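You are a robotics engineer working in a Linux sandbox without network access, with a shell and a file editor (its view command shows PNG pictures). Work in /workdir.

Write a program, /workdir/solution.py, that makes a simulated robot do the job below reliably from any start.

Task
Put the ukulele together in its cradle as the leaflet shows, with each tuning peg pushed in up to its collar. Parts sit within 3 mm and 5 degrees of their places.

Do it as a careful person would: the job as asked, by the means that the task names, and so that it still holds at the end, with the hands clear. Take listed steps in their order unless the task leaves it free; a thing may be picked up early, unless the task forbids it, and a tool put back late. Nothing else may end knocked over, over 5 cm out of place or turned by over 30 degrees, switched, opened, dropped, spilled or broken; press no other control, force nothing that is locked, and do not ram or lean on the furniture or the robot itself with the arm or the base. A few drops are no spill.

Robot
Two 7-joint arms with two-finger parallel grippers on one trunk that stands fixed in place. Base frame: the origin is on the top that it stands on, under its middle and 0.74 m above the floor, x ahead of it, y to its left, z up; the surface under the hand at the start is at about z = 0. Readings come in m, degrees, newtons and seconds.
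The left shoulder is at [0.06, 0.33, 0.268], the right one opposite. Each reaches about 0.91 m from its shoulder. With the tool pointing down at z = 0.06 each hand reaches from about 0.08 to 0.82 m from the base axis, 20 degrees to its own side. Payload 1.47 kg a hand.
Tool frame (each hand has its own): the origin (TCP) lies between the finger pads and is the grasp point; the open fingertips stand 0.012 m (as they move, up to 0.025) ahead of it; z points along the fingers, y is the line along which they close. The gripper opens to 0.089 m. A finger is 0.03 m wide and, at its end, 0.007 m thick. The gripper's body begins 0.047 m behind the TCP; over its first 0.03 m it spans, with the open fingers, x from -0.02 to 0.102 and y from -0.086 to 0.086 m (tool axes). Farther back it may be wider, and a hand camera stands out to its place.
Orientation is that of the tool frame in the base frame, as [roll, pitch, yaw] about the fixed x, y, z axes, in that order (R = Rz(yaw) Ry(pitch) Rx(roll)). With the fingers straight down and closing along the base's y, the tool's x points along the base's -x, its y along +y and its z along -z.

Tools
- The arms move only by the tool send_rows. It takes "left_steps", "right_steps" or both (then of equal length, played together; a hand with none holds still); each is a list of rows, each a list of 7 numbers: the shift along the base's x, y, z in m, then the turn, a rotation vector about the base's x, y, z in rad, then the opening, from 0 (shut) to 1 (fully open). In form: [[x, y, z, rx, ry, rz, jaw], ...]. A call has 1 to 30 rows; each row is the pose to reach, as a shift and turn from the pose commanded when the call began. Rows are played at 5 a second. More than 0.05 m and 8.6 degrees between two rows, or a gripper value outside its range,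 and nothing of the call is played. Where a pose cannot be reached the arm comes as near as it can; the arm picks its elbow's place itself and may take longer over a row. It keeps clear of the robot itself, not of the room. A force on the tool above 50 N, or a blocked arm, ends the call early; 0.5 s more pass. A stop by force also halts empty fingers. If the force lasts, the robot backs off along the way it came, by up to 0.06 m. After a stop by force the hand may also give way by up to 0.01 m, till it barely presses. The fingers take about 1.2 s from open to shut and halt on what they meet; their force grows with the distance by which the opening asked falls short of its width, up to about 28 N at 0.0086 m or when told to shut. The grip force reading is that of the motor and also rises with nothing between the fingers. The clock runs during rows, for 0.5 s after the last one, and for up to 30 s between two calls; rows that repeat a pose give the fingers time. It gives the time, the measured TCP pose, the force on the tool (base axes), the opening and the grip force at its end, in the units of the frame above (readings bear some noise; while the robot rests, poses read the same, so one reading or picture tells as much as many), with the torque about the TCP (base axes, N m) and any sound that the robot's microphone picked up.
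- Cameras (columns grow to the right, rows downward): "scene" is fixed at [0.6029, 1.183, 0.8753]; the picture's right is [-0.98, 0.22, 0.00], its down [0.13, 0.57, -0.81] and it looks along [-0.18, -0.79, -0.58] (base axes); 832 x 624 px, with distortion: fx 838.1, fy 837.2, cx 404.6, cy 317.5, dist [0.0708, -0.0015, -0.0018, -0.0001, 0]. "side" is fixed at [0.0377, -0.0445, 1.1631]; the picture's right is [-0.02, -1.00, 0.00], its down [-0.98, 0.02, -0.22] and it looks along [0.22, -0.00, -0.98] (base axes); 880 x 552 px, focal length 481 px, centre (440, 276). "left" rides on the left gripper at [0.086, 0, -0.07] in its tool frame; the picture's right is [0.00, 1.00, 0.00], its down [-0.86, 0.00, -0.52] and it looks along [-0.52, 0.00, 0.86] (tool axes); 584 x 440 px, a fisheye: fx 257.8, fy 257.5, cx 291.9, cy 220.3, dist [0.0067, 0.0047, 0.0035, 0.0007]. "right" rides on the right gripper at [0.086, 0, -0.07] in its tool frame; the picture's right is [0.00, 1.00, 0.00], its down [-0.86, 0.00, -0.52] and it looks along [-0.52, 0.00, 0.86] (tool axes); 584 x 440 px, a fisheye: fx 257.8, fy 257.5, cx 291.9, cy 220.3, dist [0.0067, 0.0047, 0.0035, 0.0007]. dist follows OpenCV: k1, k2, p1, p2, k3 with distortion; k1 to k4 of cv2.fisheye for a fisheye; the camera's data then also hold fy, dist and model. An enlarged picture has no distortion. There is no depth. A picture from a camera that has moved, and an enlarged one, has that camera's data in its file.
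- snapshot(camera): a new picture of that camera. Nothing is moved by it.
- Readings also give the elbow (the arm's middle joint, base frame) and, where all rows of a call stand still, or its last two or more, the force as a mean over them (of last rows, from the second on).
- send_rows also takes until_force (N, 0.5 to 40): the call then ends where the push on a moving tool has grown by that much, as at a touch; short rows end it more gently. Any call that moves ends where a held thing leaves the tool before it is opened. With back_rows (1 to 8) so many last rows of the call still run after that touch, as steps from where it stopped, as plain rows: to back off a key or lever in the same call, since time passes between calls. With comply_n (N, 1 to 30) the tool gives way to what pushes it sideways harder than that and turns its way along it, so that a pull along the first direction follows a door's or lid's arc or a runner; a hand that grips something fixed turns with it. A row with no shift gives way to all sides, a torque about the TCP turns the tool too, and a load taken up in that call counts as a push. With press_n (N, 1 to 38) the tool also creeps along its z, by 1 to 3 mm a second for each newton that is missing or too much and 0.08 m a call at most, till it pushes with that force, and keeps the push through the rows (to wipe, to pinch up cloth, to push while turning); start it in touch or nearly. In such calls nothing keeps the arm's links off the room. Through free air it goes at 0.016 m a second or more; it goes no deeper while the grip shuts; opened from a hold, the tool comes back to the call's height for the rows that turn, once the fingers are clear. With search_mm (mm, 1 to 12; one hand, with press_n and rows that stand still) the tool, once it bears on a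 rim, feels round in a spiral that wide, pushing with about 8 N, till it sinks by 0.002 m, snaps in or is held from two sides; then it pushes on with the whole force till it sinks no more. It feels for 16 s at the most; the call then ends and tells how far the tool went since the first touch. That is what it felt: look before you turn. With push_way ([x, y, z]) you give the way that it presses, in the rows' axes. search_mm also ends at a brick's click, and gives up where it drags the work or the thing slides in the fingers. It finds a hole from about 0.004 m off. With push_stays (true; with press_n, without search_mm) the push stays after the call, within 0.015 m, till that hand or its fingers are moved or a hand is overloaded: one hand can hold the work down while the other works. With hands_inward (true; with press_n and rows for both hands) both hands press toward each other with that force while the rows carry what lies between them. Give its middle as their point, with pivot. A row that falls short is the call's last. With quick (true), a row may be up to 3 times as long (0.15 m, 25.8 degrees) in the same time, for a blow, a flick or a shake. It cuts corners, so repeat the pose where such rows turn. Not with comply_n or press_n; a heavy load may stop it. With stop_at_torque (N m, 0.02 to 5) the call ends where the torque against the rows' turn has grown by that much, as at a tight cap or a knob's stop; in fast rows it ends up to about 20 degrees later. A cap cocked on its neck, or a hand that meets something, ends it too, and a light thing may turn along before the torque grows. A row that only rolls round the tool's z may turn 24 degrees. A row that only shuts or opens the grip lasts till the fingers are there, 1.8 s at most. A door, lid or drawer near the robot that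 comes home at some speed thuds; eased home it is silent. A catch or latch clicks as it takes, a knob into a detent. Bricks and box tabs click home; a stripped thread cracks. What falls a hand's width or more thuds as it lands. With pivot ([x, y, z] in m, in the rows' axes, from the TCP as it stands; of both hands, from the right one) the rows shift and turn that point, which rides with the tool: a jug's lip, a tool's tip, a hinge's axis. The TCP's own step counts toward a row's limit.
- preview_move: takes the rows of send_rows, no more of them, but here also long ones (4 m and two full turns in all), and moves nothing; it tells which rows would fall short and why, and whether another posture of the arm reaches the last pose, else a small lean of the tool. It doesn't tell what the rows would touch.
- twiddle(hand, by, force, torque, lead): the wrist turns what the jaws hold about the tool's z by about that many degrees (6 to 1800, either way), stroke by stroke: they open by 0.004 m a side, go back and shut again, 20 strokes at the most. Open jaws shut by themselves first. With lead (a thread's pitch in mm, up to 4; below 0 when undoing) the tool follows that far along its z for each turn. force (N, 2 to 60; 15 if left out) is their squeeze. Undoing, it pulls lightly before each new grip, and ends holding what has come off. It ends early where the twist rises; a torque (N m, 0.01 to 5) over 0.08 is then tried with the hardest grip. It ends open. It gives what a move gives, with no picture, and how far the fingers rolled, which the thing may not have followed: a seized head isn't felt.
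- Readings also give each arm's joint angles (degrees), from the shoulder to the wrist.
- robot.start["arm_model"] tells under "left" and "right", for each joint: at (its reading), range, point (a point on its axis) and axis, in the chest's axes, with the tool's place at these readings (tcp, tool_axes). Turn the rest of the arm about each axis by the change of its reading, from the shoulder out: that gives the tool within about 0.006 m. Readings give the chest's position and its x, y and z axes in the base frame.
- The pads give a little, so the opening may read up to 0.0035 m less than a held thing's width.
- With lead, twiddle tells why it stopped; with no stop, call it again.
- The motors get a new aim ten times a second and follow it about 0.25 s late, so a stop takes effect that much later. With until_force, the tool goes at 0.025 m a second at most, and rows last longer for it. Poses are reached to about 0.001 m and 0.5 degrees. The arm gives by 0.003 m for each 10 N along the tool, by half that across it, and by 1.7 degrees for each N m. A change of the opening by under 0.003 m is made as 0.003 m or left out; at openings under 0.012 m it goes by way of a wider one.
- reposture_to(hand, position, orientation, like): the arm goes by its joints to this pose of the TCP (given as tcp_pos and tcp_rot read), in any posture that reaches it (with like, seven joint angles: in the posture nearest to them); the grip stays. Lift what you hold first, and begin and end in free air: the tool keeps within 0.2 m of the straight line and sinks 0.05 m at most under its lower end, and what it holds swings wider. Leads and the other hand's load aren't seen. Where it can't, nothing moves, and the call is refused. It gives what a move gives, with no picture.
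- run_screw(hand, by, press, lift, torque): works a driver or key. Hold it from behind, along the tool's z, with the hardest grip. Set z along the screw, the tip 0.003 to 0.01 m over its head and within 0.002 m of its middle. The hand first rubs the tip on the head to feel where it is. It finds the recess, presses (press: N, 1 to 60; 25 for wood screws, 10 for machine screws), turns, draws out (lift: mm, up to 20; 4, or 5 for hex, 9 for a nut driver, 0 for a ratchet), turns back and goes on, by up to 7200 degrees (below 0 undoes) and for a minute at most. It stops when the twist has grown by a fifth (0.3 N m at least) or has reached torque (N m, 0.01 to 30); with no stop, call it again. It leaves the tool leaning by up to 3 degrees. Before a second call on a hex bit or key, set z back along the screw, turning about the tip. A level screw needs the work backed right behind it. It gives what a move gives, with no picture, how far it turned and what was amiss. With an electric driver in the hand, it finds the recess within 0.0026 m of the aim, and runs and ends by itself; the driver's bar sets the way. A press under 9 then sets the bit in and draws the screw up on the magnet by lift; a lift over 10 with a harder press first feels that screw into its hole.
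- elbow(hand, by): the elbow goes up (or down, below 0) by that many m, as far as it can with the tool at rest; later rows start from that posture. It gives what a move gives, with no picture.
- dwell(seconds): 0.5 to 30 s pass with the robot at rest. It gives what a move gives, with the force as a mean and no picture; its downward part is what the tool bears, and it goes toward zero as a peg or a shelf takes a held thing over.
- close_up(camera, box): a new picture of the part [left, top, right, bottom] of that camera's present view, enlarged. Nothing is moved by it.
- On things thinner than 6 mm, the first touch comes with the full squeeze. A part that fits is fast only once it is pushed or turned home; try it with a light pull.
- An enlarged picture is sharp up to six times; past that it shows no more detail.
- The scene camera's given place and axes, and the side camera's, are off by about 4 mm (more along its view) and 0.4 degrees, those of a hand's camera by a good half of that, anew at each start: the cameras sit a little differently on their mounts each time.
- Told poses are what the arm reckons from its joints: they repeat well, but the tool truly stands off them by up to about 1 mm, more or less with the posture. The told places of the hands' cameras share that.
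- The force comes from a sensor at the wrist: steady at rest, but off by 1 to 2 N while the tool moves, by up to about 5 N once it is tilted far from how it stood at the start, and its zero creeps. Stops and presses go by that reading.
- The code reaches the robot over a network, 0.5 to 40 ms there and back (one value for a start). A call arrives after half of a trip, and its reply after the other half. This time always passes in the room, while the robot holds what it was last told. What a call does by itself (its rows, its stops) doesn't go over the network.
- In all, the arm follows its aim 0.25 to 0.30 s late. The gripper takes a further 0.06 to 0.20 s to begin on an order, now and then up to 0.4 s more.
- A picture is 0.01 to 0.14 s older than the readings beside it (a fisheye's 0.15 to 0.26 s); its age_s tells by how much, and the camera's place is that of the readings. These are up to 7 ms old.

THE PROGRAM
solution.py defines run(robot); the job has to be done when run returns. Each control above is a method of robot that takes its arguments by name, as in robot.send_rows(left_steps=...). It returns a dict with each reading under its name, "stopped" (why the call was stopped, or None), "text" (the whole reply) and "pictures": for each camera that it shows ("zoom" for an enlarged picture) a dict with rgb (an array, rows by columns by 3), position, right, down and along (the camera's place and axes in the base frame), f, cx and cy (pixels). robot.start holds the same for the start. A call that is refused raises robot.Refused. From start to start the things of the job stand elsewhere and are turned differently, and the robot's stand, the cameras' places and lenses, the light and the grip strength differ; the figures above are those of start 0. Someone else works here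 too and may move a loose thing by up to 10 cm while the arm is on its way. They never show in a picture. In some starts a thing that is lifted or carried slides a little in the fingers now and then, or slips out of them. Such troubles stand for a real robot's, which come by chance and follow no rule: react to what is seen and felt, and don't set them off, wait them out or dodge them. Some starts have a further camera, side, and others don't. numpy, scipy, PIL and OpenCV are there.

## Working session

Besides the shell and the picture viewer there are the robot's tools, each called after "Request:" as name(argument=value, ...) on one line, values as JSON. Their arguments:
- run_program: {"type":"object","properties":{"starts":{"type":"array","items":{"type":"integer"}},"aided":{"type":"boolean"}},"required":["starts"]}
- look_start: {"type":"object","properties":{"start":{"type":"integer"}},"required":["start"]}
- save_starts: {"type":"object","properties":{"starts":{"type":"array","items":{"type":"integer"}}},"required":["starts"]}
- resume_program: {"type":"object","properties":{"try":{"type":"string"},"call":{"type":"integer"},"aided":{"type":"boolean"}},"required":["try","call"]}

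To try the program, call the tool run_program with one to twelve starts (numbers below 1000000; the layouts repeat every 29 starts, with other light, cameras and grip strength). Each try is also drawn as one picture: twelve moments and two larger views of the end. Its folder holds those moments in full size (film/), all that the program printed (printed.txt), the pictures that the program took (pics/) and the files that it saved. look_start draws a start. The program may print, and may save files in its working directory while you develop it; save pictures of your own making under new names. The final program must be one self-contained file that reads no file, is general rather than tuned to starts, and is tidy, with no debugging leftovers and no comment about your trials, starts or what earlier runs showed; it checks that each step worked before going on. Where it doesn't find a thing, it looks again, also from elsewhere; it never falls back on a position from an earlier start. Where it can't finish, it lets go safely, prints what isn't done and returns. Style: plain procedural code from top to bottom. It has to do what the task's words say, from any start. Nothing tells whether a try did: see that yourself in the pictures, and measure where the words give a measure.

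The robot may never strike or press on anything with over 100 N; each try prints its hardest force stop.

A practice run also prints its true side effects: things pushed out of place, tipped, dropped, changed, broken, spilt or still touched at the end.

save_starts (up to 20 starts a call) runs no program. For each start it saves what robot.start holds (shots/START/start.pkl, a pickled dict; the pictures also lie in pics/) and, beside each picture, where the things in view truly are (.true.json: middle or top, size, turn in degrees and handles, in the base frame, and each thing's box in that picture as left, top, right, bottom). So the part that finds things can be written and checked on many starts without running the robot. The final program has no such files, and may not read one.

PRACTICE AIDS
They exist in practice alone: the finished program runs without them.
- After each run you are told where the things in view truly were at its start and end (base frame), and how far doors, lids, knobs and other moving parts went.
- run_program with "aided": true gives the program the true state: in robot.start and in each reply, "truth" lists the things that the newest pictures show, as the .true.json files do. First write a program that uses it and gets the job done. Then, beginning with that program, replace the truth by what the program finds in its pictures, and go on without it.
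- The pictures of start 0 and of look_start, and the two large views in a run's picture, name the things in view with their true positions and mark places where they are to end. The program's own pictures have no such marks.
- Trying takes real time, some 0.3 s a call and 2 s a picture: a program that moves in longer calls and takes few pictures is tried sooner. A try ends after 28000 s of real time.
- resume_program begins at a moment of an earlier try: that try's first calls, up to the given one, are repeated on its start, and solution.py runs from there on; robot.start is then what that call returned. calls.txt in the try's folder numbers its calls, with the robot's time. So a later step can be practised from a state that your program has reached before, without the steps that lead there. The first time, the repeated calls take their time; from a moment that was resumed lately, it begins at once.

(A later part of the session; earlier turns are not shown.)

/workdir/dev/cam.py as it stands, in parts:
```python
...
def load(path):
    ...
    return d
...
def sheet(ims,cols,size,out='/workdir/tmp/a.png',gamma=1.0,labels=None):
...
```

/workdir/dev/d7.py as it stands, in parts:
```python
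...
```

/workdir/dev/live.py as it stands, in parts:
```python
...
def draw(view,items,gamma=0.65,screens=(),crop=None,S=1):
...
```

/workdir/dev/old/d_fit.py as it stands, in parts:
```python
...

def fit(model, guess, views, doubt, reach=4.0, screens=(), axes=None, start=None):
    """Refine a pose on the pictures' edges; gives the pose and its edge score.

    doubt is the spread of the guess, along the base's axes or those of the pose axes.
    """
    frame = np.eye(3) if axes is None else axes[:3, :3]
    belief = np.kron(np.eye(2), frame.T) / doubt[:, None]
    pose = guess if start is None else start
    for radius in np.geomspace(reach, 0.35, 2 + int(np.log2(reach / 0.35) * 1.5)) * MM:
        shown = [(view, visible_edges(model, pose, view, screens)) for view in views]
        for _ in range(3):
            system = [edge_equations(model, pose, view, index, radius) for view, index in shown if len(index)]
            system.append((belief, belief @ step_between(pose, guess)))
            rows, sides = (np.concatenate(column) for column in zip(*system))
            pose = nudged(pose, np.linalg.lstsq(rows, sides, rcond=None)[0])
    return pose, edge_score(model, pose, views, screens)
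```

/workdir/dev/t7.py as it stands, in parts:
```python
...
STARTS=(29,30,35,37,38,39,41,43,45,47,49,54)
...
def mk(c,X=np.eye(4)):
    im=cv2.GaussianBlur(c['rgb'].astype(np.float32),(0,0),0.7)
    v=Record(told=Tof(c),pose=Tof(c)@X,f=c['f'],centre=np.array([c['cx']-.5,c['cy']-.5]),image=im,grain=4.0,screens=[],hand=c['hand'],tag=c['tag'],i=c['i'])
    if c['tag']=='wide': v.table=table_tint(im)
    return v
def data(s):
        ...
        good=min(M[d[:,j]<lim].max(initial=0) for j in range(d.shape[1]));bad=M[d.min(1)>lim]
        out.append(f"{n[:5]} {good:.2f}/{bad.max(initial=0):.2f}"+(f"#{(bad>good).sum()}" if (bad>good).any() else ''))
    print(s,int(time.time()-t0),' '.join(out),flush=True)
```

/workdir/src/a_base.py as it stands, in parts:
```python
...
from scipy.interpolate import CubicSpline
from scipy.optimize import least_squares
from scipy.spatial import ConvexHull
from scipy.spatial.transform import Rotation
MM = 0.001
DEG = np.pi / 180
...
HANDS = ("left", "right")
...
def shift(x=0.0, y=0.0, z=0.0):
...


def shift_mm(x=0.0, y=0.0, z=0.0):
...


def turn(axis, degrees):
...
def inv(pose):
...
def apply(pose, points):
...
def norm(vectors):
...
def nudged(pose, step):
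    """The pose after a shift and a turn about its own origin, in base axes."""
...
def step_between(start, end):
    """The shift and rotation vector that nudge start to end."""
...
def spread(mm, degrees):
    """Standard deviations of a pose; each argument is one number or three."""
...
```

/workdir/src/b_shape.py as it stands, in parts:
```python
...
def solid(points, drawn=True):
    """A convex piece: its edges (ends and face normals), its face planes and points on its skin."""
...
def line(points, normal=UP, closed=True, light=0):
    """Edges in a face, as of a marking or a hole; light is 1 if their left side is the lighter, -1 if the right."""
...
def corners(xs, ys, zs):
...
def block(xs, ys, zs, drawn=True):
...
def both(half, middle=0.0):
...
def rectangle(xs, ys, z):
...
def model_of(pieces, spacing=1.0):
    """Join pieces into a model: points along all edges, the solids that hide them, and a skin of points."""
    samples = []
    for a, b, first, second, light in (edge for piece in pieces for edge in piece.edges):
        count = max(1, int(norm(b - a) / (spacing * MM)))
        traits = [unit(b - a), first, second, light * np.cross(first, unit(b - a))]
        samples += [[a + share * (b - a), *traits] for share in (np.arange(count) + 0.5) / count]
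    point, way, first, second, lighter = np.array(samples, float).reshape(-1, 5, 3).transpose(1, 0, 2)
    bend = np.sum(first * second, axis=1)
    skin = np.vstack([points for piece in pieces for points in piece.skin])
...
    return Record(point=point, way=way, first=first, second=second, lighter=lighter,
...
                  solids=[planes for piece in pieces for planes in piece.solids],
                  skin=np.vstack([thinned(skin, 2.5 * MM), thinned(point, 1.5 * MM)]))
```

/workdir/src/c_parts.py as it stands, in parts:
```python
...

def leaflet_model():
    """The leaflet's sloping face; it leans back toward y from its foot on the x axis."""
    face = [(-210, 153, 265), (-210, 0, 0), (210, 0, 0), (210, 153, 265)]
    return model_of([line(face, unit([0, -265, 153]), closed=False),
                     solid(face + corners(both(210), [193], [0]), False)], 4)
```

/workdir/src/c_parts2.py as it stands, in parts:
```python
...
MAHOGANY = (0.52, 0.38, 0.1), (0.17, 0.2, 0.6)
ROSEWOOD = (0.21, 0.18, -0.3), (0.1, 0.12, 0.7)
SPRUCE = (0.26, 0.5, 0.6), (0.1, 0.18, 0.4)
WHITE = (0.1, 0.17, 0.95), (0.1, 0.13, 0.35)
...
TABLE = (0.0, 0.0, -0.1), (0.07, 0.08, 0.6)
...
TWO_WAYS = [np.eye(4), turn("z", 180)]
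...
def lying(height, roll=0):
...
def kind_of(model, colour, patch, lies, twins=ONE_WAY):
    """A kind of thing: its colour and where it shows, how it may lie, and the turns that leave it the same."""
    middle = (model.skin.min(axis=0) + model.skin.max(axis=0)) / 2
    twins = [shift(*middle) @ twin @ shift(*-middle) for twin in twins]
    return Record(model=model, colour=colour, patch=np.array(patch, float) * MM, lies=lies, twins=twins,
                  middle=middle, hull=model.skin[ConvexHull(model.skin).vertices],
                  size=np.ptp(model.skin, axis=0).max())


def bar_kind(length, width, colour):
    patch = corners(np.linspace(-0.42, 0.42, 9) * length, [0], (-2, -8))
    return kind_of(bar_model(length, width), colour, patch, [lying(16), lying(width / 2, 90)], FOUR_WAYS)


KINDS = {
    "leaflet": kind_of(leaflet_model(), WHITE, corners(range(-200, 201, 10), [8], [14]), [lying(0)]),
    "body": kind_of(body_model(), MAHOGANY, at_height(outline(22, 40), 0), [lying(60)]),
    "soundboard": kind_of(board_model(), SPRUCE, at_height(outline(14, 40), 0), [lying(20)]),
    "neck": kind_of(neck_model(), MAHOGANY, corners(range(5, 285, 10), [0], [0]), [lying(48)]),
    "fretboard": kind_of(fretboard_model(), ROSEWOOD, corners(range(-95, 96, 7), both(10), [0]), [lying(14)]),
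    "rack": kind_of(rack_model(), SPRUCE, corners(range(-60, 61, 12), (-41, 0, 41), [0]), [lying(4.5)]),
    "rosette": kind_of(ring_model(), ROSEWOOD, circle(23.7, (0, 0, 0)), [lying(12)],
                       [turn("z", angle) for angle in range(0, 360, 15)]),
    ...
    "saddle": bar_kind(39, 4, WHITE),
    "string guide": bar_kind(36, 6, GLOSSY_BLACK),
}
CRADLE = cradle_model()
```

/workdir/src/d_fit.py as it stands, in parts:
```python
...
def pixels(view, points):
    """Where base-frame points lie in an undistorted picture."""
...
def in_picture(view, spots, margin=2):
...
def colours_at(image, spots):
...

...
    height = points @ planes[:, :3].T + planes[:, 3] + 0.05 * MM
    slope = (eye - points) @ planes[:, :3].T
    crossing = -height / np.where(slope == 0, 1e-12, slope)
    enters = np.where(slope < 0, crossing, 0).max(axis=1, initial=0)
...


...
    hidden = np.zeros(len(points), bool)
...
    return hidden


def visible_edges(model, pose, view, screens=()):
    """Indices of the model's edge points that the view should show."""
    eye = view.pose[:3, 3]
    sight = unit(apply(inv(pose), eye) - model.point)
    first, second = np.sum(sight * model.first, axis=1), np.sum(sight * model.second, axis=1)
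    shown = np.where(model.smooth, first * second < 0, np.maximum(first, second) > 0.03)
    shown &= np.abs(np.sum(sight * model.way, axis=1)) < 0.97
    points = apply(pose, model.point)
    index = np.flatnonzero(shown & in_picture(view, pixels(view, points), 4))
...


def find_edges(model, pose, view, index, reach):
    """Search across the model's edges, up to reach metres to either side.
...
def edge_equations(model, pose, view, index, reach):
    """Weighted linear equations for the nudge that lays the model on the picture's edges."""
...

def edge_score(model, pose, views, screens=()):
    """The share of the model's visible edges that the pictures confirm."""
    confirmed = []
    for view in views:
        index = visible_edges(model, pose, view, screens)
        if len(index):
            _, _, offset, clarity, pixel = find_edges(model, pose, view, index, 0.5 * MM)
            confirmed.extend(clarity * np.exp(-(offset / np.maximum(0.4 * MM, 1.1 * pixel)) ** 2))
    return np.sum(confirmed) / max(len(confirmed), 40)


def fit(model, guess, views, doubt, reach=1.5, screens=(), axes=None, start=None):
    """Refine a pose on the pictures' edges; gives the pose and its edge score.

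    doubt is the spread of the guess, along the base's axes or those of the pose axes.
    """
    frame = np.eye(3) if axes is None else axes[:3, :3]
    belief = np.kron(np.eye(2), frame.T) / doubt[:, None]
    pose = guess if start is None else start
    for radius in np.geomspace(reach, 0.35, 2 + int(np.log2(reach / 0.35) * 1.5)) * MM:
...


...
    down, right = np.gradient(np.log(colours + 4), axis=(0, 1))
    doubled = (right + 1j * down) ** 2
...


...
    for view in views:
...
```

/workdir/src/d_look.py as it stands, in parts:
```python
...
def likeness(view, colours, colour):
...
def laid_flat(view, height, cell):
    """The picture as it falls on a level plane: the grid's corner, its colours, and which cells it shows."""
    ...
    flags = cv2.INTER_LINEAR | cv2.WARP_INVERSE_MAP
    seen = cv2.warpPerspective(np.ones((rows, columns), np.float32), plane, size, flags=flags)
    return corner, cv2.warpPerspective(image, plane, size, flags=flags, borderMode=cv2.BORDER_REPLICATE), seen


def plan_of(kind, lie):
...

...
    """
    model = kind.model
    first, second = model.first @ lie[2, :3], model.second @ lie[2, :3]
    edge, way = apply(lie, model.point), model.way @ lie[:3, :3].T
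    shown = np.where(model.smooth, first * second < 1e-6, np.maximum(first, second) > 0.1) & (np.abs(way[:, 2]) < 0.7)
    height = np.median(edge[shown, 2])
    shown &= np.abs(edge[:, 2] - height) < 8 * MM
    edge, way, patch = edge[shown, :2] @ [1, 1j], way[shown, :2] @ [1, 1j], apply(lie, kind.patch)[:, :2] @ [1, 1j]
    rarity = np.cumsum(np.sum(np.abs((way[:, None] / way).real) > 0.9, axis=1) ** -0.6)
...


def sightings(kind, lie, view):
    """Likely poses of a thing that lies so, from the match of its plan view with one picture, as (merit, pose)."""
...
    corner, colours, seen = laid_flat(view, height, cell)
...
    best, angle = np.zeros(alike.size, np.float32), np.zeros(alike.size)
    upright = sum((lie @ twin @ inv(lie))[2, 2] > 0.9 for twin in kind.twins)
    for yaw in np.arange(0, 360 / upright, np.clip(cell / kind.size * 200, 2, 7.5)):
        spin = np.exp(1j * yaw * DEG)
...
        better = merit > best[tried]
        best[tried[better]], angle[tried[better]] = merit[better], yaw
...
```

View /workdir/tmp/a.png

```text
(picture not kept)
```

```bash
cd /workdir
python3 - <<'E'
s=open('src/b_shape.py').read()
s=s.replace('''    return Record(point=point, way=way, first=first, second=second, lighter=lighter,
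                  smooth=(bend > 0.8) & (bend < 0.9999),
''','''    box = np.c_[np.vstack([np.eye(3), -np.eye(3)]), np.r_[-skin.max(axis=0), skin.min(axis=0)]]
    return Record(point=point, way=way, first=first, second=second, lighter=lighter,
                  smooth=(bend > 0.8) & (bend < 0.9999), box=box,
''')
open('src/b_shape.py','w').write(s)

s=open('src/d_fit.py').read()
i=s.index('def hidden_by');j=s.index('def visible_edges')
s=s[:i]+'''def pierces(planes, eye, points):
    """Which lines from the points to the eye pass through a convex solid."""
    height = points @ planes[:, :3].T + planes[:, 3] + 0.05 * MM
    slope = (eye - points) @ planes[:, :3].T
    crossing = -height / np.where(slope == 0, 1e-12, slope)
    enters = np.where(slope < 0, crossing, 0).max(axis=1, initial=0)
    return enters < np.where(slope >= 0, crossing, 1).min(axis=1, initial=1)


def hidden_by(screens, eye, points):
    """Which of the points are hidden from the eye by the screens, each a model with its pose."""
    hidden = np.zeros(len(points), bool)
    for model, pose in screens:
        own_eye, own_points = apply(inv(pose), eye), apply(inv(pose), points)
        near = np.flatnonzero(pierces(model.box, own_eye, own_points))
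        for planes in model.solids if len(near) else []:
            hidden[near] |= pierces(planes, own_eye, own_points[near])
    return hidden


'''+s[j:]
s=s.replace('''    for screen, screen_pose in [(model, pose), *view.screens, *screens]:
        index = index[~hidden_by(screen, screen_pose, eye, points[index])]
    return index
''','''    return index[~hidden_by([(model, pose), *view.screens, *screens], eye, points[index])]
''')
s=s.replace('def fit(model, guess, views, doubt, reach=4.0,','def fit(model, guess, views, doubt, reach=1.5,')
s+='''def edge_field(colours):
    """For each pixel a complex number: twice the angle of the colour gradient, and its clarity from 0 to 1."""
    down, right = np.gradient(np.log(colours + 4), axis=(0, 1))
    doubled = (right + 1j * down) ** 2
    return doubled.sum(axis=2) / (np.abs(doubled).sum(axis=2) + 0.03 ** 2)


def rough_fit(model, guess, views, doubt, screens=(), axes=None, rounds=12):
    """Search the poses round a guess for one whose edges run along the pictures'; gives it with its score."""
    chance, probes = np.random.default_rng(0), []
    for view in views:
        index = chance.permutation(visible_edges(model, guess, view, screens))[:90]
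        shrink = max(1, round(0.7 * MM * view.f / norm(apply(guess, model.point.mean(axis=0)) - view.pose[:3, 3])))
        if shrink not in view.fields:
            view.fields[shrink] = edge_field(cv2.GaussianBlur(view.image, (0, 0), shrink - 0.6)[::shrink, ::shrink])
        probes.append((view, shrink, np.vstack([model.point[index], model.point[index] + 1e-4 * model.way[index]])))
    frame = np.kron(np.eye(2), np.eye(3) if axes is None else axes[:3, :3])
    steps = np.zeros((10, 6))
    for reach in np.geomspace(1.2, 0.2, rounds):
        jumps = chance.normal(size=(140, 6)) * (chance.random((140, 6)) < 0.5) * chance.uniform(0.3, 1, (140, 1))
        steps = np.vstack([steps, np.repeat(steps, 14, axis=0) + reach * jumps])
        nudges = (steps * doubt) @ frame.T
        turns = Rotation.from_rotvec(nudges[:, 3:]).as_matrix() @ guess[:3, :3]
        scores = np.zeros(len(steps))
        for view, shrink, points in probes:
            moved = points @ turns.transpose(0, 2, 1) + (guess[:3, 3] + nudges[:, :3])[:, None]
            spots, ahead = np.split(pixels(view, moved) / shrink, 2, axis=1)
            tangent, field = (ahead - spots) @ [1, 1j] + 1e-12, view.fields[shrink]
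            columns, rows = np.clip(spots + 0.5, 0, np.array(field.shape[::-1]) - 1).astype(int).transpose(2, 0, 1)
            scores -= (field[rows, columns] * tangent.conj() / tangent).real.sum(axis=1)
        scores = scores / max(60, sum(len(probe[2]) / 2 for probe in probes)) - 0.005 * norm(steps) ** 2
        steps = steps[np.argsort(-scores)[:10]]
    return nudged(guess, frame @ (steps[0] * doubt)), scores.max()


'''
open('src/d_fit.py','w').write(s)

s=open('src/d_look.py').read()
i=s.index('def plan_of')
s=s[:i]+'''def plan_of(kind, lie):
    """A thing's plan view in complex numbers: its height, edge points with their weights, and its coloured patch.

    Beyond the thing's ends the weights are reversed, since its long edges must stop there.
    """
    model = kind.model
    first, second = model.first @ lie[2, :3], model.second @ lie[2, :3]
    edge, way = apply(lie, model.point), model.way @ lie[:3, :3].T
    shown = np.where(model.smooth, first * second < 1e-6, np.maximum(first, second) > 0.1) & (np.abs(way[:, 2]) < 0.7)
    height = np.median(edge[shown, 2])
    shown &= np.abs(edge[:, 2] - height) < 8 * MM
    edge, way, patch = edge[shown, :2] @ [1, 1j], way[shown, :2] @ [1, 1j], apply(lie, kind.patch)[:, :2] @ [1, 1j]
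    rarity = np.cumsum(np.sum(np.abs((way[:, None] / way).real) > 0.9, axis=1) ** -0.6)
    chosen = np.searchsorted(rarity, np.linspace(0, rarity[-1], 48, endpoint=False))
    lengthwise = chosen[np.abs(way[chosen].real) > 0.95][::2]
    beyond = [end + 1j * edge[lengthwise].imag for end in (edge.real.min() - 6 * MM, edge.real.max() + 6 * MM)]
    weights = np.r_[-way[chosen] ** 2, np.full(2 * len(lengthwise), 0.7)] / len(chosen)
    return height, np.concatenate([edge[chosen], *beyond]), weights, patch


def sightings(kind, lie, view):
    """Likely poses of a thing that lies so, from the match of its plan view with one picture, as (merit, pose)."""
    height, edge, weights, patch = plan_of(kind, lie)
    cell, anchor = np.clip(kind.size / 90, 1.3 * MM, 3 * MM), patch[len(patch) // 2]
    corner, colours, seen = laid_flat(view, height, cell)
    border = int((1.3 * kind.size + 6 * MM) / cell)
    field, alike = (np.pad(seen * layer, border) for layer in (edge_field(colours), likeness(view, colours, kind.colour)))
    promise = (alike * np.minimum(cv2.blur(np.abs(field), (border // 5, border // 5)), 0.4)).ravel()
    seeds = np.flatnonzero(promise > 0.1)
    best, angle = np.zeros(alike.size, np.float32), np.zeros(alike.size)
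    upright = sum((lie @ twin @ inv(lie))[2, 2] > 0.9 for twin in kind.twins)
    for yaw in np.arange(0, 360 / upright, np.clip(cell / kind.size * 200, 2, 7.5)):
        spin = np.exp(1j * yaw * DEG)
        steps = [np.round((places - anchor) * spin / cell) for places in (patch[::2], edge)]
        inside, rim = [(step.imag * alike.shape[1] + step.real).astype(int) for step in steps]
        stencil = np.conj(weights * spin ** 2).astype(np.complex64)
        tried = seeds[(field.take(seeds[:, None] + rim[::5]) @ stencil[::5]).real > 0.04]
        merit = (field.take(tried[:, None] + rim) @ stencil).real + 0.5 * alike.take(tried[:, None] + inside).mean(axis=1)
        better = merit > best[tried]
        best[tried[better]], angle[tried[better]] = merit[better], yaw
    peaks = np.flatnonzero((best == cv2.dilate(best.reshape(alike.shape), np.ones((7, 7))).ravel()) & (best > 0.55))
    places = corner + cell * (np.c_[peaks % alike.shape[1], peaks // alike.shape[1]] - border)
    return [(best[peak], shift(*place) @ turn("z", angle[peak]) @ shift(-anchor.real, -anchor.imag) @ lie)
            for peak, place in zip(peaks, places)]


def views_of(point, views, screens, count=3):
    """The views that show a point best."""
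    showing = [view for view in views if in_picture(view, pixels(view, point), 12)
               and not hidden_by([*view.screens, *screens], view.pose[:3, 3], point[None])[0]]
    return sorted(showing, key=lambda view: norm(point - view.pose[:3, 3]) / view.f)[:count]


def colour_score(kind, pose, views):
    spots = [pixels(view, apply(pose, kind.patch))[None] for view in views]
    return max(likeness(view, colours_at(view.image, spot), kind.colour).mean() for view, spot in zip(views, spots))


def search(kind, views, screens, floors=(0,), tries=40):
    """The places where the pictures may show a thing of this kind, best first, as (score, pose)."""
    seen = [(merit, pose, view) for view in views for lie in kind.lies for floor in floors
            for merit, pose in sightings(kind, shift_mm(z=floor) @ lie, view)]
    doubt, checked, found = spread((3, 3, 6), (8, 8, 3)), [], []
    for merit, pose, view in sorted(seen, key=lambda entry: -entry[0]):
        top = apply(pose, [*kind.middle[:2], 2 * MM])
        if len(checked) < tries and all(np.abs(apply(pose, kind.patch) - other).max() > 4 * MM for other in checked):
            if views_of(top, [view], screens):
                checked.append(apply(pose, kind.patch))
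                near = views_of(top, views, screens)
                pose, score = rough_fit(kind.model, pose, near, doubt, screens, rounds=8)
                found.append((score * len(near) ** 0.25, pose, near))
    fitted = []
    for _, pose, near in sorted(found, key=lambda entry: -entry[0])[:tries // 2]:
        pose, score = fit(kind.model, pose, near, doubt, 2, screens)
        fitted.append((score * (len(near) / 3) ** 0.25 * colour_score(kind, pose, near) ** 0.25, pose))
    return sorted(fitted, key=lambda entry: -entry[0])


def calibrate(model, guess, views):
    """The correction of a hand camera's mount, and the pose of the model, on which its views agree."""
    doubt, sights = spread(4, (1, 1, 1.5)), []
    for view in views:
        pose = fit(model, guess, [view], doubt, start=rough_fit(model, guess, [view], doubt, rounds=25)[0])[0]
        rows = edge_equations(model, pose, view, visible_edges(model, pose, view), 0.5 * MM)[0]
        sights.append((view, pose, rows))

    def misfit(unknown):
        mount, pose = nudged(np.eye(4), unknown[:6]), nudged(guess, unknown[6:])
        errors = [rows @ step_between(seen, view.pose @ inv(view.told @ mount) @ pose) for view, seen, rows in sights]
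        return np.concatenate([*errors, unknown / np.r_[spread(3, 0.3), spread((9, 9, 1), (0.1, 0.1, 3))]])

    unknown = least_squares(misfit, np.zeros(12), x_scale=1e-3, loss="soft_l1").x
    return nudged(np.eye(4), unknown[:6]), nudged(guess, unknown[6:])


'''
open('src/d_look.py','w').write(s)
s=open('src/c_parts2.py').read()
s=s.replace('BLACK = (0.02, 0.02, -0.45), (0.08, 0.08, 0.45)','GLOSSY_BLACK = (0.06, 0.06, -0.15), (0.1, 0.12, 0.6)').replace('6, BLACK','6, GLOSSY_BLACK')
open('src/c_parts2.py','w').write(s)
s=open('src/a_base.py').read()
s=s.replace('from scipy.spatial import ConvexHull','from scipy.optimize import least_squares\nfrom scipy.spatial import ConvexHull')
open('src/a_base.py','w').write(s)
E
cd dev; cat > t8.py <<'E'
from t7 import *
import time
def level(p,z): return shift(*p[:2,3],z)@turn('z',np.arctan2(p[1,0],p[0,0])/DEG)
for s in STARTS[int(sys.argv[1])::2]:
    V,T=data(s);W=[v for v in V if v.tag=='wide'];out=[];t0=time.time()
    b=level(search(KINDS['body'],W[:3],[],tries=12)[0][1],.06);m=KINDS['body'].model
    for h in HANDS:
        C=[v for v in V if v.tag=='calib' and v.hand==h];X,b2=calibrate(m,b,C);b=level(b2,.06)
        for v in V:
            if v.hand==h: v.pose=v.told@X
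        out.append(str([float(round(edge_score(m,b2,[v]),2)) for v in C]))
    scr=[(m,b),(CRADLE,b)];res={'body':[b]}
    for n,k in KINDS.items():
        if n=='body': continue
        t1=time.time();C=search(k,W,scr,tries=40 if k.size<.13 else 12)
        d=np.array([[norm(apply(p,k.middle)-t['centre']) for t in T[n]] for _,p in C]);M=np.array([m_ for m_,p in C]);lim=.005+k.size*.03
        good=min(M[d[:,j]<lim].max(initial=0) for j in range(d.shape[1]));bad=M[d.min(1)>lim];e=0
        for j in range(d.shape[1]):
            i=np.flatnonzero(d[:,j]<lim)
            if len(i): scr.append((k.model,C[i[0]][1]));e=max(e,d[i[0],j]);res.setdefault(n,[]).append(C[i[0]][1])
        out.append(f"{n[:5]} {good:.2f}/{bad.max(initial=0):.2f}"+(f"###{(bad>good).sum()}" if (bad>good).any() else '')+f" e{e*1e3:.0f} {time.time()-t1:.0f}s")
    print(s,int(time.time()-t0),' '.join(out),flush=True)
    pickle.dump((res,{v.hand:inv(v.told)@v.pose for v in V}),open(f'/workdir/tmp/res{s}.pkl','wb'))
E
export OMP_NUM_THREADS=1 OPENBLAS_NUM_THREADS=1; (timeout 560 python3 t8.py 0 & timeout 560 python3 t8.py 1; wait)
```

```text
Traceback (most recent call last):
  File "/workdir/dev/t8.py", line 6, in <module>
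    b=level(search(KINDS['body'],W[:3],[],tries=12)[0][1],.06);m=KINDS['body'].model
            ~~~~~~^^^^^^^^^^^^^^^^^^^^^^^^^^^^^^^^^
  File "/workdir/src/d_look.py", line 101, in search
    pose, score = rough_fit(kind.model, pose, near, doubt, screens, rounds=8)
                  ~~~~~~~~~^^^^^^^^^^^^^^^^^^^^^^^^^^^^^^^^^^^^^^^^^^^^^^^^^^
  File "/workdir/src/d_fit.py", line 132, in rough_fit
    if shrink not in view.fields:
                     ^^^^^^^^^^^
AttributeError: 'types.SimpleNamespace' object has no attribute 'fields'
Traceback (most recent call last):
  File "/workdir/dev/t8.py", line 6, in <module>
    b=level(search(KINDS['body'],W[:3],[],tries=12)[0][1],.06);m=KINDS['body'].model
            ~~~~~~^^^^^^^^^^^^^^^^^^^^^^^^^^^^^^^^^
  File "/workdir/src/d_look.py", line 101, in search
    pose, score = rough_fit(kind.model, pose, near, doubt, screens, rounds=8)
                  ~~~~~~~~~^^^^^^^^^^^^^^^^^^^^^^^^^^^^^^^^^^^^^^^^^^^^^^^^^^
  File "/workdir/src/d_fit.py", line 132, in rough_fit
    if shrink not in view.fields:
                     ^^^^^^^^^^^
AttributeError: 'types.SimpleNamespace' object has no attribute 'fields'
```

```bash
cd /workdir/dev; sed -i 's/screens=\[\],hand=/screens=[],fields={},hand=/' t7.py; sed -i '1a import os;os.environ["OMP_NUM_THREADS"]=os.environ["OPENBLAS_NUM_THREADS"]="1"' live.py; (timeout 560 python3 t8.py 0 & timeout 560 python3 t8.py 1; wait) 2>&1 | tail -40
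```

```text
29 52 [0.93, 0.91, 0.91] [0.88, 0.91, 0.9] leafl 0.74/0.31 e4 2s sound 0.62/0.23 e2 2s neck 0.67/0.22 e2 3s fretb 0.74/0.50 e2 3s rack 0.59/0.41 e1 4s roset 0.34/0.16 e1 4s bridg 0.55/0.34 e1 6s brace 0.71/0.67 e4 7s peg 0.60/0.41 e2 5s saddl 0.00/0.75###20 e0 5s strin 0.57/0.63###2 e4 8s
30 54 [0.88, 0.85, 0.88] [0.86, 0.88, 0.89] leafl 0.90/0.61 e5 2s sound 0.55/0.19 e2 2s neck 0.66/0.21 e2 3s fretb 0.63/0.43 e2 2s rack 0.60/0.38 e2 4s roset 0.43/0.15 e1 3s bridg 0.75/0.56 e2 6s brace 0.74/0.62 e3 7s peg 0.64/0.52 e2 7s saddl 0.84/0.62 e3 6s strin 0.39/0.50###7 e5 10s
35 51 [0.9, 0.9, 0.88] [0.85, 0.86, 0.87] leafl 0.92/0.61 e5 2s sound 0.63/0.17 e0 3s neck 0.64/0.20 e1 5s fretb 0.77/0.52 e1 4s rack 0.54/0.38 e2 4s roset 0.39/0.15 e2 2s bridg 0.76/0.61 e2 5s brace 0.66/0.95###1 e0 6s peg 0.63/0.40 e2 5s saddl 0.80/0.72 e4 4s strin 0.68/0.55 e1 7s
37 59 [0.92, 0.89, 0.91] [0.86, 0.89, 0.88] leafl 0.94/0.62 e5 3s sound 0.63/0.00 e2 2s neck 0.68/0.23 e1 5s fretb 0.74/0.48 e1 4s rack 0.62/0.00 e1 5s roset 0.45/0.24 e2 4s bridg 0.81/0.61 e2 6s brace 0.79/0.69 e2 6s peg 0.62/0.39 e2 7s saddl 0.79/0.70 e2 5s strin 0.62/0.52 e2 9s
38 48 [0.9, 0.89, 0.9] [0.88, 0.9, 0.9] leafl 0.84/0.51 e6 2s sound 0.60/0.16 e2 2s neck 0.62/0.21 e2 3s fretb 0.74/0.42 e2 3s rack 0.62/0.41 e2 4s roset 0.47/0.11 e2 2s bridg 0.75/0.36 e2 6s brace 0.74/0.51 e1 7s peg 0.68/0.55 e2 6s saddl 0.71/0.81###1 e4 4s strin 0.00/0.60###20 e0 7s
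39 52 [0.71, 0.87, 0.89] [0.9, 0.94, 0.93] leafl 0.79/0.54 e5 2s sound 0.34/0.19 e4 2s neck 0.65/0.29 e1 3s fretb 0.65/0.38 e2 2s rack 0.63/0.46 e2 4s roset 0.53/0.17 e2 3s bridg 0.80/0.57 e2 6s brace 0.74/0.61 e3 7s peg 0.62/0.38 e2 6s saddl 0.68/0.63 e1 6s strin 0.72/0.63 e5 9s
41 47 [0.9, 0.89, 0.9] [0.86, 0.89, 0.88] leafl 0.73/0.45 e6 2s sound 0.56/0.18 e1 2s neck 0.61/0.38 e1 4s fretb 0.69/0.42 e1 4s rack 0.57/0.00 e1 4s roset 0.41/0.16 e1 1s bridg 0.65/0.53 e1 5s brace 0.66/0.61 e1 7s peg 0.63/0.32 e1 6s saddl 0.67/0.84###1 e1 4s strin 0.47/0.55###2 e3 6s
43 44 [0.89, 0.87, 0.89] [0.9, 0.92, 0.91] leafl 0.77/0.69 e9 1s sound 0.46/0.14 e1 1s neck 0.70/0.18 e2 3s fretb 0.65/0.34 e2 2s rack 0.59/0.00 e1 4s roset 0.54/0.14 e1 2s bridg 0.72/0.42 e1 5s brace 0.85/0.91###2 e4 7s peg 0.59/0.39 e2 5s saddl 0.79/0.65 e4 4s strin 0.67/0.68###1 e6 8s
45 51 [0.92, 0.91, 0.91] [0.91, 0.91, 0.92] leafl 0.89/0.65 e6 1s sound 0.53/0.26 e3 2s neck 0.76/0.23 e1 3s fretb 0.85/0.45 e1 3s rack 0.63/0.39 e2 4s roset 0.55/0.16 e1 2s bridg 0.80/0.43 e2 5s brace 0.82/0.69 e2 7s peg 0.72/0.39 e1 6s saddl 0.78/0.68 e4 6s strin 0.00/0.57###20 e0 9s
47 54 [0.88, 0.86, 0.87] [0.88, 0.88, 0.9] leafl 0.81/0.44 e6 1s sound 0.47/0.16 e1 2s neck 0.57/0.40 e2 4s fretb 0.56/0.31 e2 3s rack 0.59/0.00 e1 5s roset 0.50/0.36 e2 3s bridg 0.75/0.33 e2 6s brace 0.65/0.68###1 e4 8s peg 0.61/0.37 e2 6s saddl 0.82/0.66 e3 5s strin 0.61/0.59 e6 8s
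49 56 [0.91, 0.89, 0.91] [0.85, 0.9, 0.89] leafl 0.73/0.48 e3 2s sound 0.50/0.20 e3 2s neck 0.71/0.55 e3 4s fretb 0.70/0.50 e3 3s rack 0.59/0.37 e2 4s roset 0.42/0.18 e2 5s bridg 0.67/0.46 e4 7s brace 0.77/0.55 e8 8s peg 0.65/0.49 e3 5s saddl 0.71/0.58 e3 5s strin 0.00/0.59###20 e0 8s
54 55 [0.9, 0.89, 0.9] [0.85, 0.88, 0.88] leafl 0.67/0.48 e12 2s sound 0.60/0.00 e3 3s neck 0.58/0.22 e2 4s fretb 0.79/0.50 e1 3s rack 0.64/0.45 e1 5s roset 0.48/0.14 e2 3s bridg 0.66/0.56 e3 4s brace 0.78/0.60 e1 6s peg 0.66/0.44 e1 7s saddl 0.00/0.84###20 e0 5s strin 0.38/0.47###6 e6 10s
```

```bash
cd /workdir && python3 - <<'E'
s=open('src/b_shape.py').read()
s=s.replace('''    return Record(point=point, way=way,''','''    rarity = np.sum(np.abs(way @ way[::3].T) > 0.9, axis=1, initial=1) ** -0.6
    return Record(point=point, way=way, weight=rarity / rarity.mean(),''')
open('src/b_shape.py','w').write(s)
s=open('src/d_fit.py').read()
i=s.index('def edge_score');j=s.index('def fit(')
s=s[:i]+'''def edge_score(model, pose, views, screens=()):
    """The share of the model's visible edges that the pictures confirm; edges of a rare direction count more."""
    confirmed, expected = 0.0, 0.0
    for view in views:
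        index = visible_edges(model, pose, view, screens)
        if len(index):
            _, _, offset, clarity, pixel = find_edges(model, pose, view, index, 0.5 * MM)
            confirmed += model.weight[index] @ (clarity * np.exp(-(offset / np.maximum(0.4 * MM, 1.1 * pixel)) ** 2))
            expected += model.weight[index].sum()
    return confirmed / max(expected, 40)


'''+s[j:]
s=s.replace('''        index = chance.permutation(visible_edges(model, guess, view, screens))[:90]
''','''        index = visible_edges(model, guess, view, screens)
        if len(index) > 20:
            running = np.cumsum(model.weight[index])
            index = index[np.searchsorted(running, np.linspace(0, running[-1], 80))]
''')
open('src/d_fit.py','w').write(s)
s=open('src/d_look.py').read()
s=s.replace("rarity = np.cumsum(np.sum(np.abs((way[:, None] / way).real) > 0.9, axis=1) ** -0.6)","running = np.cumsum(np.sum(np.abs((way[:, None] / way).real) > 0.9, axis=1) ** -0.6)").replace("np.searchsorted(rarity, np.linspace(0, rarity[-1]","np.searchsorted(running, np.linspace(0, running[-1]")
i=s.index('def search');j=s.index('def calibrate')
s=s[:i]+'''def search(kind, views, screens, floors=(0,), tries=60):
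    """The places where the pictures may show a thing of this kind, best first, as (score, pose)."""
    seen = [(merit, pose, view) for view in views for lie in kind.lies for floor in floors
            for merit, pose in sightings(kind, shift_mm(z=floor) @ lie, view)]
    checked, found = [], []
    for _, pose, view in sorted(seen, key=lambda entry: -entry[0]):
        patch = apply(pose, kind.patch)
        top = np.r_[patch.mean(axis=0)[:2], patch[:, 2].max() + 3 * MM]
        if len(checked) == tries or any(np.abs(patch - other).max() < 3 * MM for other in checked):
            continue
        if views_of(top, [view], screens):
            checked.append(patch)
            near = views_of(top, views, screens)
            pose, score = rough_fit(kind.model, pose, near, spread((3, 3, 5), (8, 8, 3)), screens, rounds=8)
            sunk = max(0, -apply(pose, kind.hull)[:, 2].min() / MM - 3)
            found.append((score * (len(near) * colour_score(kind, pose, near)) ** 0.25 - 0.03 * sunk, pose))
    distinct = []
    for score, pose in sorted(found, key=lambda entry: -entry[0]):
        if all(norm(apply(pose, kind.middle) - apply(other, kind.middle)) > 18 * MM for _, other in distinct):
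            distinct.append((score, pose))
    return distinct


'''+s[j:]
open('src/d_look.py','w').write(s)
E
cd dev; cat > t9.py <<'E'
from t7 import *
import time
ims=[];lab=[]
for s in STARTS[int(sys.argv[1])::2]:
    V,T=data(s);W=[v for v in V if v.tag=='wide'];out=[];t0=time.time()
    res,X=pickle.load(open(f'/workdir/tmp/res{s}.pkl','rb'))
    for v in V: v.pose=v.told@X[v.hand]
    for n in sys.argv[2:]:
        k=KINDS[n];scr=[(CRADLE,res['body'][0])]+[(KINDS[a].model,p) for a in res if a!=n for p in res[a]]
        t1=time.time();C=search(k,W,scr)
        d=np.array([norm(apply(p,k.middle)-T[n][0]['centre']) for _,p in C]);M=np.array([m_ for m_,p in C]);lim=.012
        good=M[d<lim].max(initial=0);bad=M[d>lim]
        out.append(f"{n[:5]} {good:.2f}/{bad.max(initial=0):.2f}"+(f"###{(bad>good).sum()}" if (bad>good).any() else '')+f" e{d.min()*1e3:.0f} {time.time()-t1:.0f}s")
        if bad.max()>.8*good:
          for i in np.flatnonzero(d>lim)[:2]:
            p=C[i][1];v=(views_of(p[:3,3],W,[]) or W)[0];ims.append(draw(v,[(k.model,p)],crop=60,S=3));lab.append(f"{s} {n[:3]} {(p[:3,3]*100).round().astype(int)}")
    print(s,' '.join(out),flush=True)
pickle.dump((ims,lab),open(f'/workdir/tmp/ims{sys.argv[1]}.pkl','wb'))
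E
cat > two.sh <<'E'
#!/bin/bash
cd /workdir/dev; f=$1; shift; (timeout 560 python3 $f 0 "$@" & timeout 560 python3 $f 1 "$@"; wait) 2>&1 | tail -60
python3 -c "
from cam import *
a,b=[pickle.load(open(f'/workdir/tmp/ims{i}.pkl','rb')) for i in (0,1)]
if a[0]+b[0]: sheet(a[0]+b[0],8,190,labels=a[1]+b[1])"
E
chmod +x two.sh; ./two.sh t9.py brace saddle "string guide"
```

```text
30 brace 0.99/0.95 e4 6s saddl 1.00/0.61 e4 5s strin 0.63/0.59 e5 8s
29 brace 1.07/0.86 e3 7s saddl 0.84/0.63 e3 5s strin 0.74/0.68 e5 9s
35 brace 1.00/0.97 e1 6s saddl 0.87/0.58 e5 5s strin 0.79/0.67 e1 7s
37 brace 1.03/0.90 e2 7s saddl 1.02/0.65 e3 5s strin 0.88/0.78 e1 9s
38 brace 0.93/0.83 e3 6s saddl 0.95/0.67 e2 5s strin 0.55/0.77###1 e4 6s
39 brace 1.04/1.05###1 e3 7s saddl 1.06/0.65 e3 4s strin 0.82/0.69 e2 7s
41 brace 1.08/0.81 e0 6s saddl 1.00/0.72 e4 4s strin 0.66/0.74###2 e3 6s
43 brace 0.96/0.87 e1 6s saddl 1.03/0.60 e3 5s strin 0.73/0.66 e3 7s
45 brace 1.01/0.80 e3 6s saddl 0.94/0.71 e2 5s strin 0.00/0.58###28 e27 11s
47 brace 0.93/0.74 e2 7s saddl 0.82/0.69 e3 6s strin 0.68/0.67 e1 8s
49 brace 1.02/1.01 e3 7s saddl 0.85/0.90###1 e4 4s strin 0.51/0.73###7 e3 12s
54 brace 0.92/0.80 e2 6s saddl 0.97/0.65 e2 6s strin 0.58/0.59###1 e5 9s
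```

View /workdir/tmp/a.png

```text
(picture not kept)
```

```bash
cd /workdir && python3 - <<'E'
s=open('src/d_fit.py').read()
s=s.replace('''            view.fields[shrink] = edge_field(cv2.GaussianBlur(view.image, (0, 0), shrink - 0.6)[::shrink, ::shrink])
''','''            small = cv2.GaussianBlur(view.image, (0, 0), shrink - 0.6)[::shrink, ::shrink]
            view.fields[shrink] = edge_field(small) * view.open[::shrink, ::shrink]
''')
open('src/d_fit.py','w').write(s)
s=open('src/d_look.py').read()
s=s.replace("cv2.warpPerspective(np.ones((rows, columns), np.float32), plane","cv2.warpPerspective(view.open, plane")
s=s.replace('''    field, alike = (np.pad(seen * layer, border) for layer in (edge_field(colours), likeness(view, colours, kind.colour)))
''','''    field = np.pad(seen * edge_field(colours), border)
    alike = np.pad(np.max([likeness(view, colours, colour) for colour in kind.colours], axis=0), border)
''')
i=s.index('def colour_score');j=s.index('def search')
s=s[:i]+'''def colour_score(kind, pose, views):
    """How well each of the thing's colours shows in the view that suits it best."""
    patches = [(view, colours_at(view.image, pixels(view, apply(pose, kind.patch))[None])) for view in views]
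    return np.prod([max(likeness(view, patch, colour).mean() for view, patch in patches) for colour in kind.colours])


def unexplained(view, screens):
    """The view with the edges of known things struck out."""
    rest = view.open.copy()
    for model, pose in screens:
        index = visible_edges(model, pose, view, [screen for screen in screens if screen[1] is not pose])
        columns, rows = np.round(pixels(view, apply(pose, model.point[index]))).astype(int).T
        rest[rows, columns] = 0
    return Record(**{**vars(view), "open": cv2.erode(rest, np.ones((5, 5))), "fields": {}})


'''+s[j:]
s=s.replace('''    seen = [(merit, pose, view) for view in views for lie''','''    views = [unexplained(view, screens) for view in views]
    seen = [(merit, pose, view) for view in views for lie''')
s=s.replace("def views_of(point, views, screens, count=3):","def views_of(point, views, screens):").replace("/ view.f)[:count]","/ view.f)").replace('"""The views that show a point best."""','"""The views that show a point, the closest first."""')
s=s.replace("rough_fit(kind.model, pose, near, spread((3, 3, 5)","rough_fit(kind.model, pose, near[:4], spread((3, 3, 5)").replace("(len(near) * colour_score(kind, pose, near)) ** 0.25","(min(len(near), 3) / 3 * colour_score(kind, pose, near)) ** 0.25")
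open('src/d_look.py','w').write(s)
s=open('src/c_parts2.py').read()
s=s.replace('GLOSSY_BLACK = (0.06, 0.06, -0.15), (0.1, 0.12, 0.6)','BLACK = (0.04, 0.04, -1.0), (0.12, 0.14, 0.4)\nSHEEN = (0.06, 0.06, -0.15), (0.1, 0.12, 0.6)').replace('6, GLOSSY_BLACK','6, [BLACK, SHEEN]')
import re
s=re.sub(r'(\(\)|\d), (WHITE|SPRUCE|MAHOGANY|ROSEWOOD)',r'\1, [\2]',s).replace('colour,','colours,').replace('colour=','colours=').replace('width, colour)','width, colours)').replace('its colour and where it shows','its colours and where they show')
s=s.replace('''    "rosette":''','''    "holder": kind_of(holder_model(), [SPRUCE], corners(range(-55, 56, 10), both(6), [0]), [lying(8)], TWO_WAYS),
    "rosette":''').replace("[0], (-2, -8))","[0], [-8])")
open('src/c_parts2.py','w').write(s)
s=open('src/c_parts.py').read()
s=s.replace('def leaflet_model','''def holder_model():
    slots = [line(rectangle(xs, both(half), 0), light=-1) for xs, half in (((-56, -15), 2.7), ((16, 55), 3.6))]
    return model_of([block(both(60), both(9), (-8, 0))] + slots, 1.5)


def leaflet_model''')
open('src/c_parts.py','w').write(s)
E
cd dev; sed -i "s/fields={},/fields={},open=np.ones(im.shape[:2],np.float32),/; s/if c\['tag'\]=='wide': v.table/if c['tag'] in ('wide','calib'): v.table/" t7.py; sed -i "s/if v.tag=='wide'/if v.tag in ('wide','calib')/; s/^    for n in sys.argv/    hs=search(KINDS['holder'],W[:6],[(KINDS[a].model,p) for a in ('neck','body','leaflet') for p in res[a]],tries=10);res['holder']=[hs[0][1]];out.append(str([(round(float(a),2),((p[:3,3]-res['body'][0][:3,3])*1e3).round().astype(int).tolist()) for a,p in hs[:2]]))\n&/" t9.py; ./two.sh t9.py brace saddle "string guide"
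```

```text
30 [(0.78, [-86, -230, -50]), (0.43, [-151, -352, -48])] brace 0.71/0.36 e2 10s saddl 0.83/0.44 e3 7s strin 0.40/0.29 e3 9s
29 [(0.78, [-85, -232, -47]), (0.31, [48, -524, -50])] brace 0.82/0.56 e3 10s saddl 0.61/0.42 e2 6s strin 0.47/0.36 e3 10s
35 [(0.79, [-86, -230, -48]), (0.34, [23, -215, -47])] brace 0.78/0.50 e1 8s saddl 0.69/0.40 e1 6s strin 0.52/0.33 e1 10s
37 [(0.76, [-85, -230, -48]), (0.14, [-45, -402, -51])] brace 0.77/0.45 e1 8s saddl 0.68/0.44 e1 7s strin 0.50/0.37 e1 11s
38 [(0.81, [-84, -230, -49]), (0.43, [-140, -375, -42])] brace 0.70/0.43 e3 8s saddl 0.67/0.40 e2 7s strin 0.36/0.31 e1 10s
39 [(0.72, [-85, -233, -48]), (0.39, [156, -356, -52])] brace 0.76/0.48 e2 8s saddl 0.72/0.43 e3 7s strin 0.63/0.32 e1 10s
41 [(0.81, [-85, -230, -48]), (0.49, [52, -336, -46])] brace 0.86/0.59 e2 8s saddl 0.73/0.38 e1 7s strin 0.51/0.31 e2 9s
43 [(0.82, [-86, -231, -50]), (0.3, [53, 274, -51])] brace 0.76/0.58 e2 8s saddl 0.76/0.42 e1 7s strin 0.69/0.30 e1 13s
45 [(0.81, [-85, -231, -51]), (0.28, [28, -216, -48])] brace 0.78/0.70 e3 8s saddl 0.68/0.42 e1 7s strin 0.00/0.35###29 e152 12s
47 [(0.77, [-87, -231, -52]), (0.38, [-127, -375, -54])] brace 0.73/0.55 e2 8s saddl 0.76/0.45 e2 7s strin 0.56/0.31 e1 11s
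49 [(0.74, [-87, -233, -50]), (0.29, [24, -324, -53])] brace 0.77/0.45 e3 9s saddl 0.61/0.39 e3 7s strin 0.38/0.32 e3 12s
54 [(0.77, [-87, -229, -51]), (0.29, [24, -185, -52])] brace 0.67/0.41 e2 9s saddl 0.74/0.40 e2 7s strin 0.43/0.28 e4 12s
```

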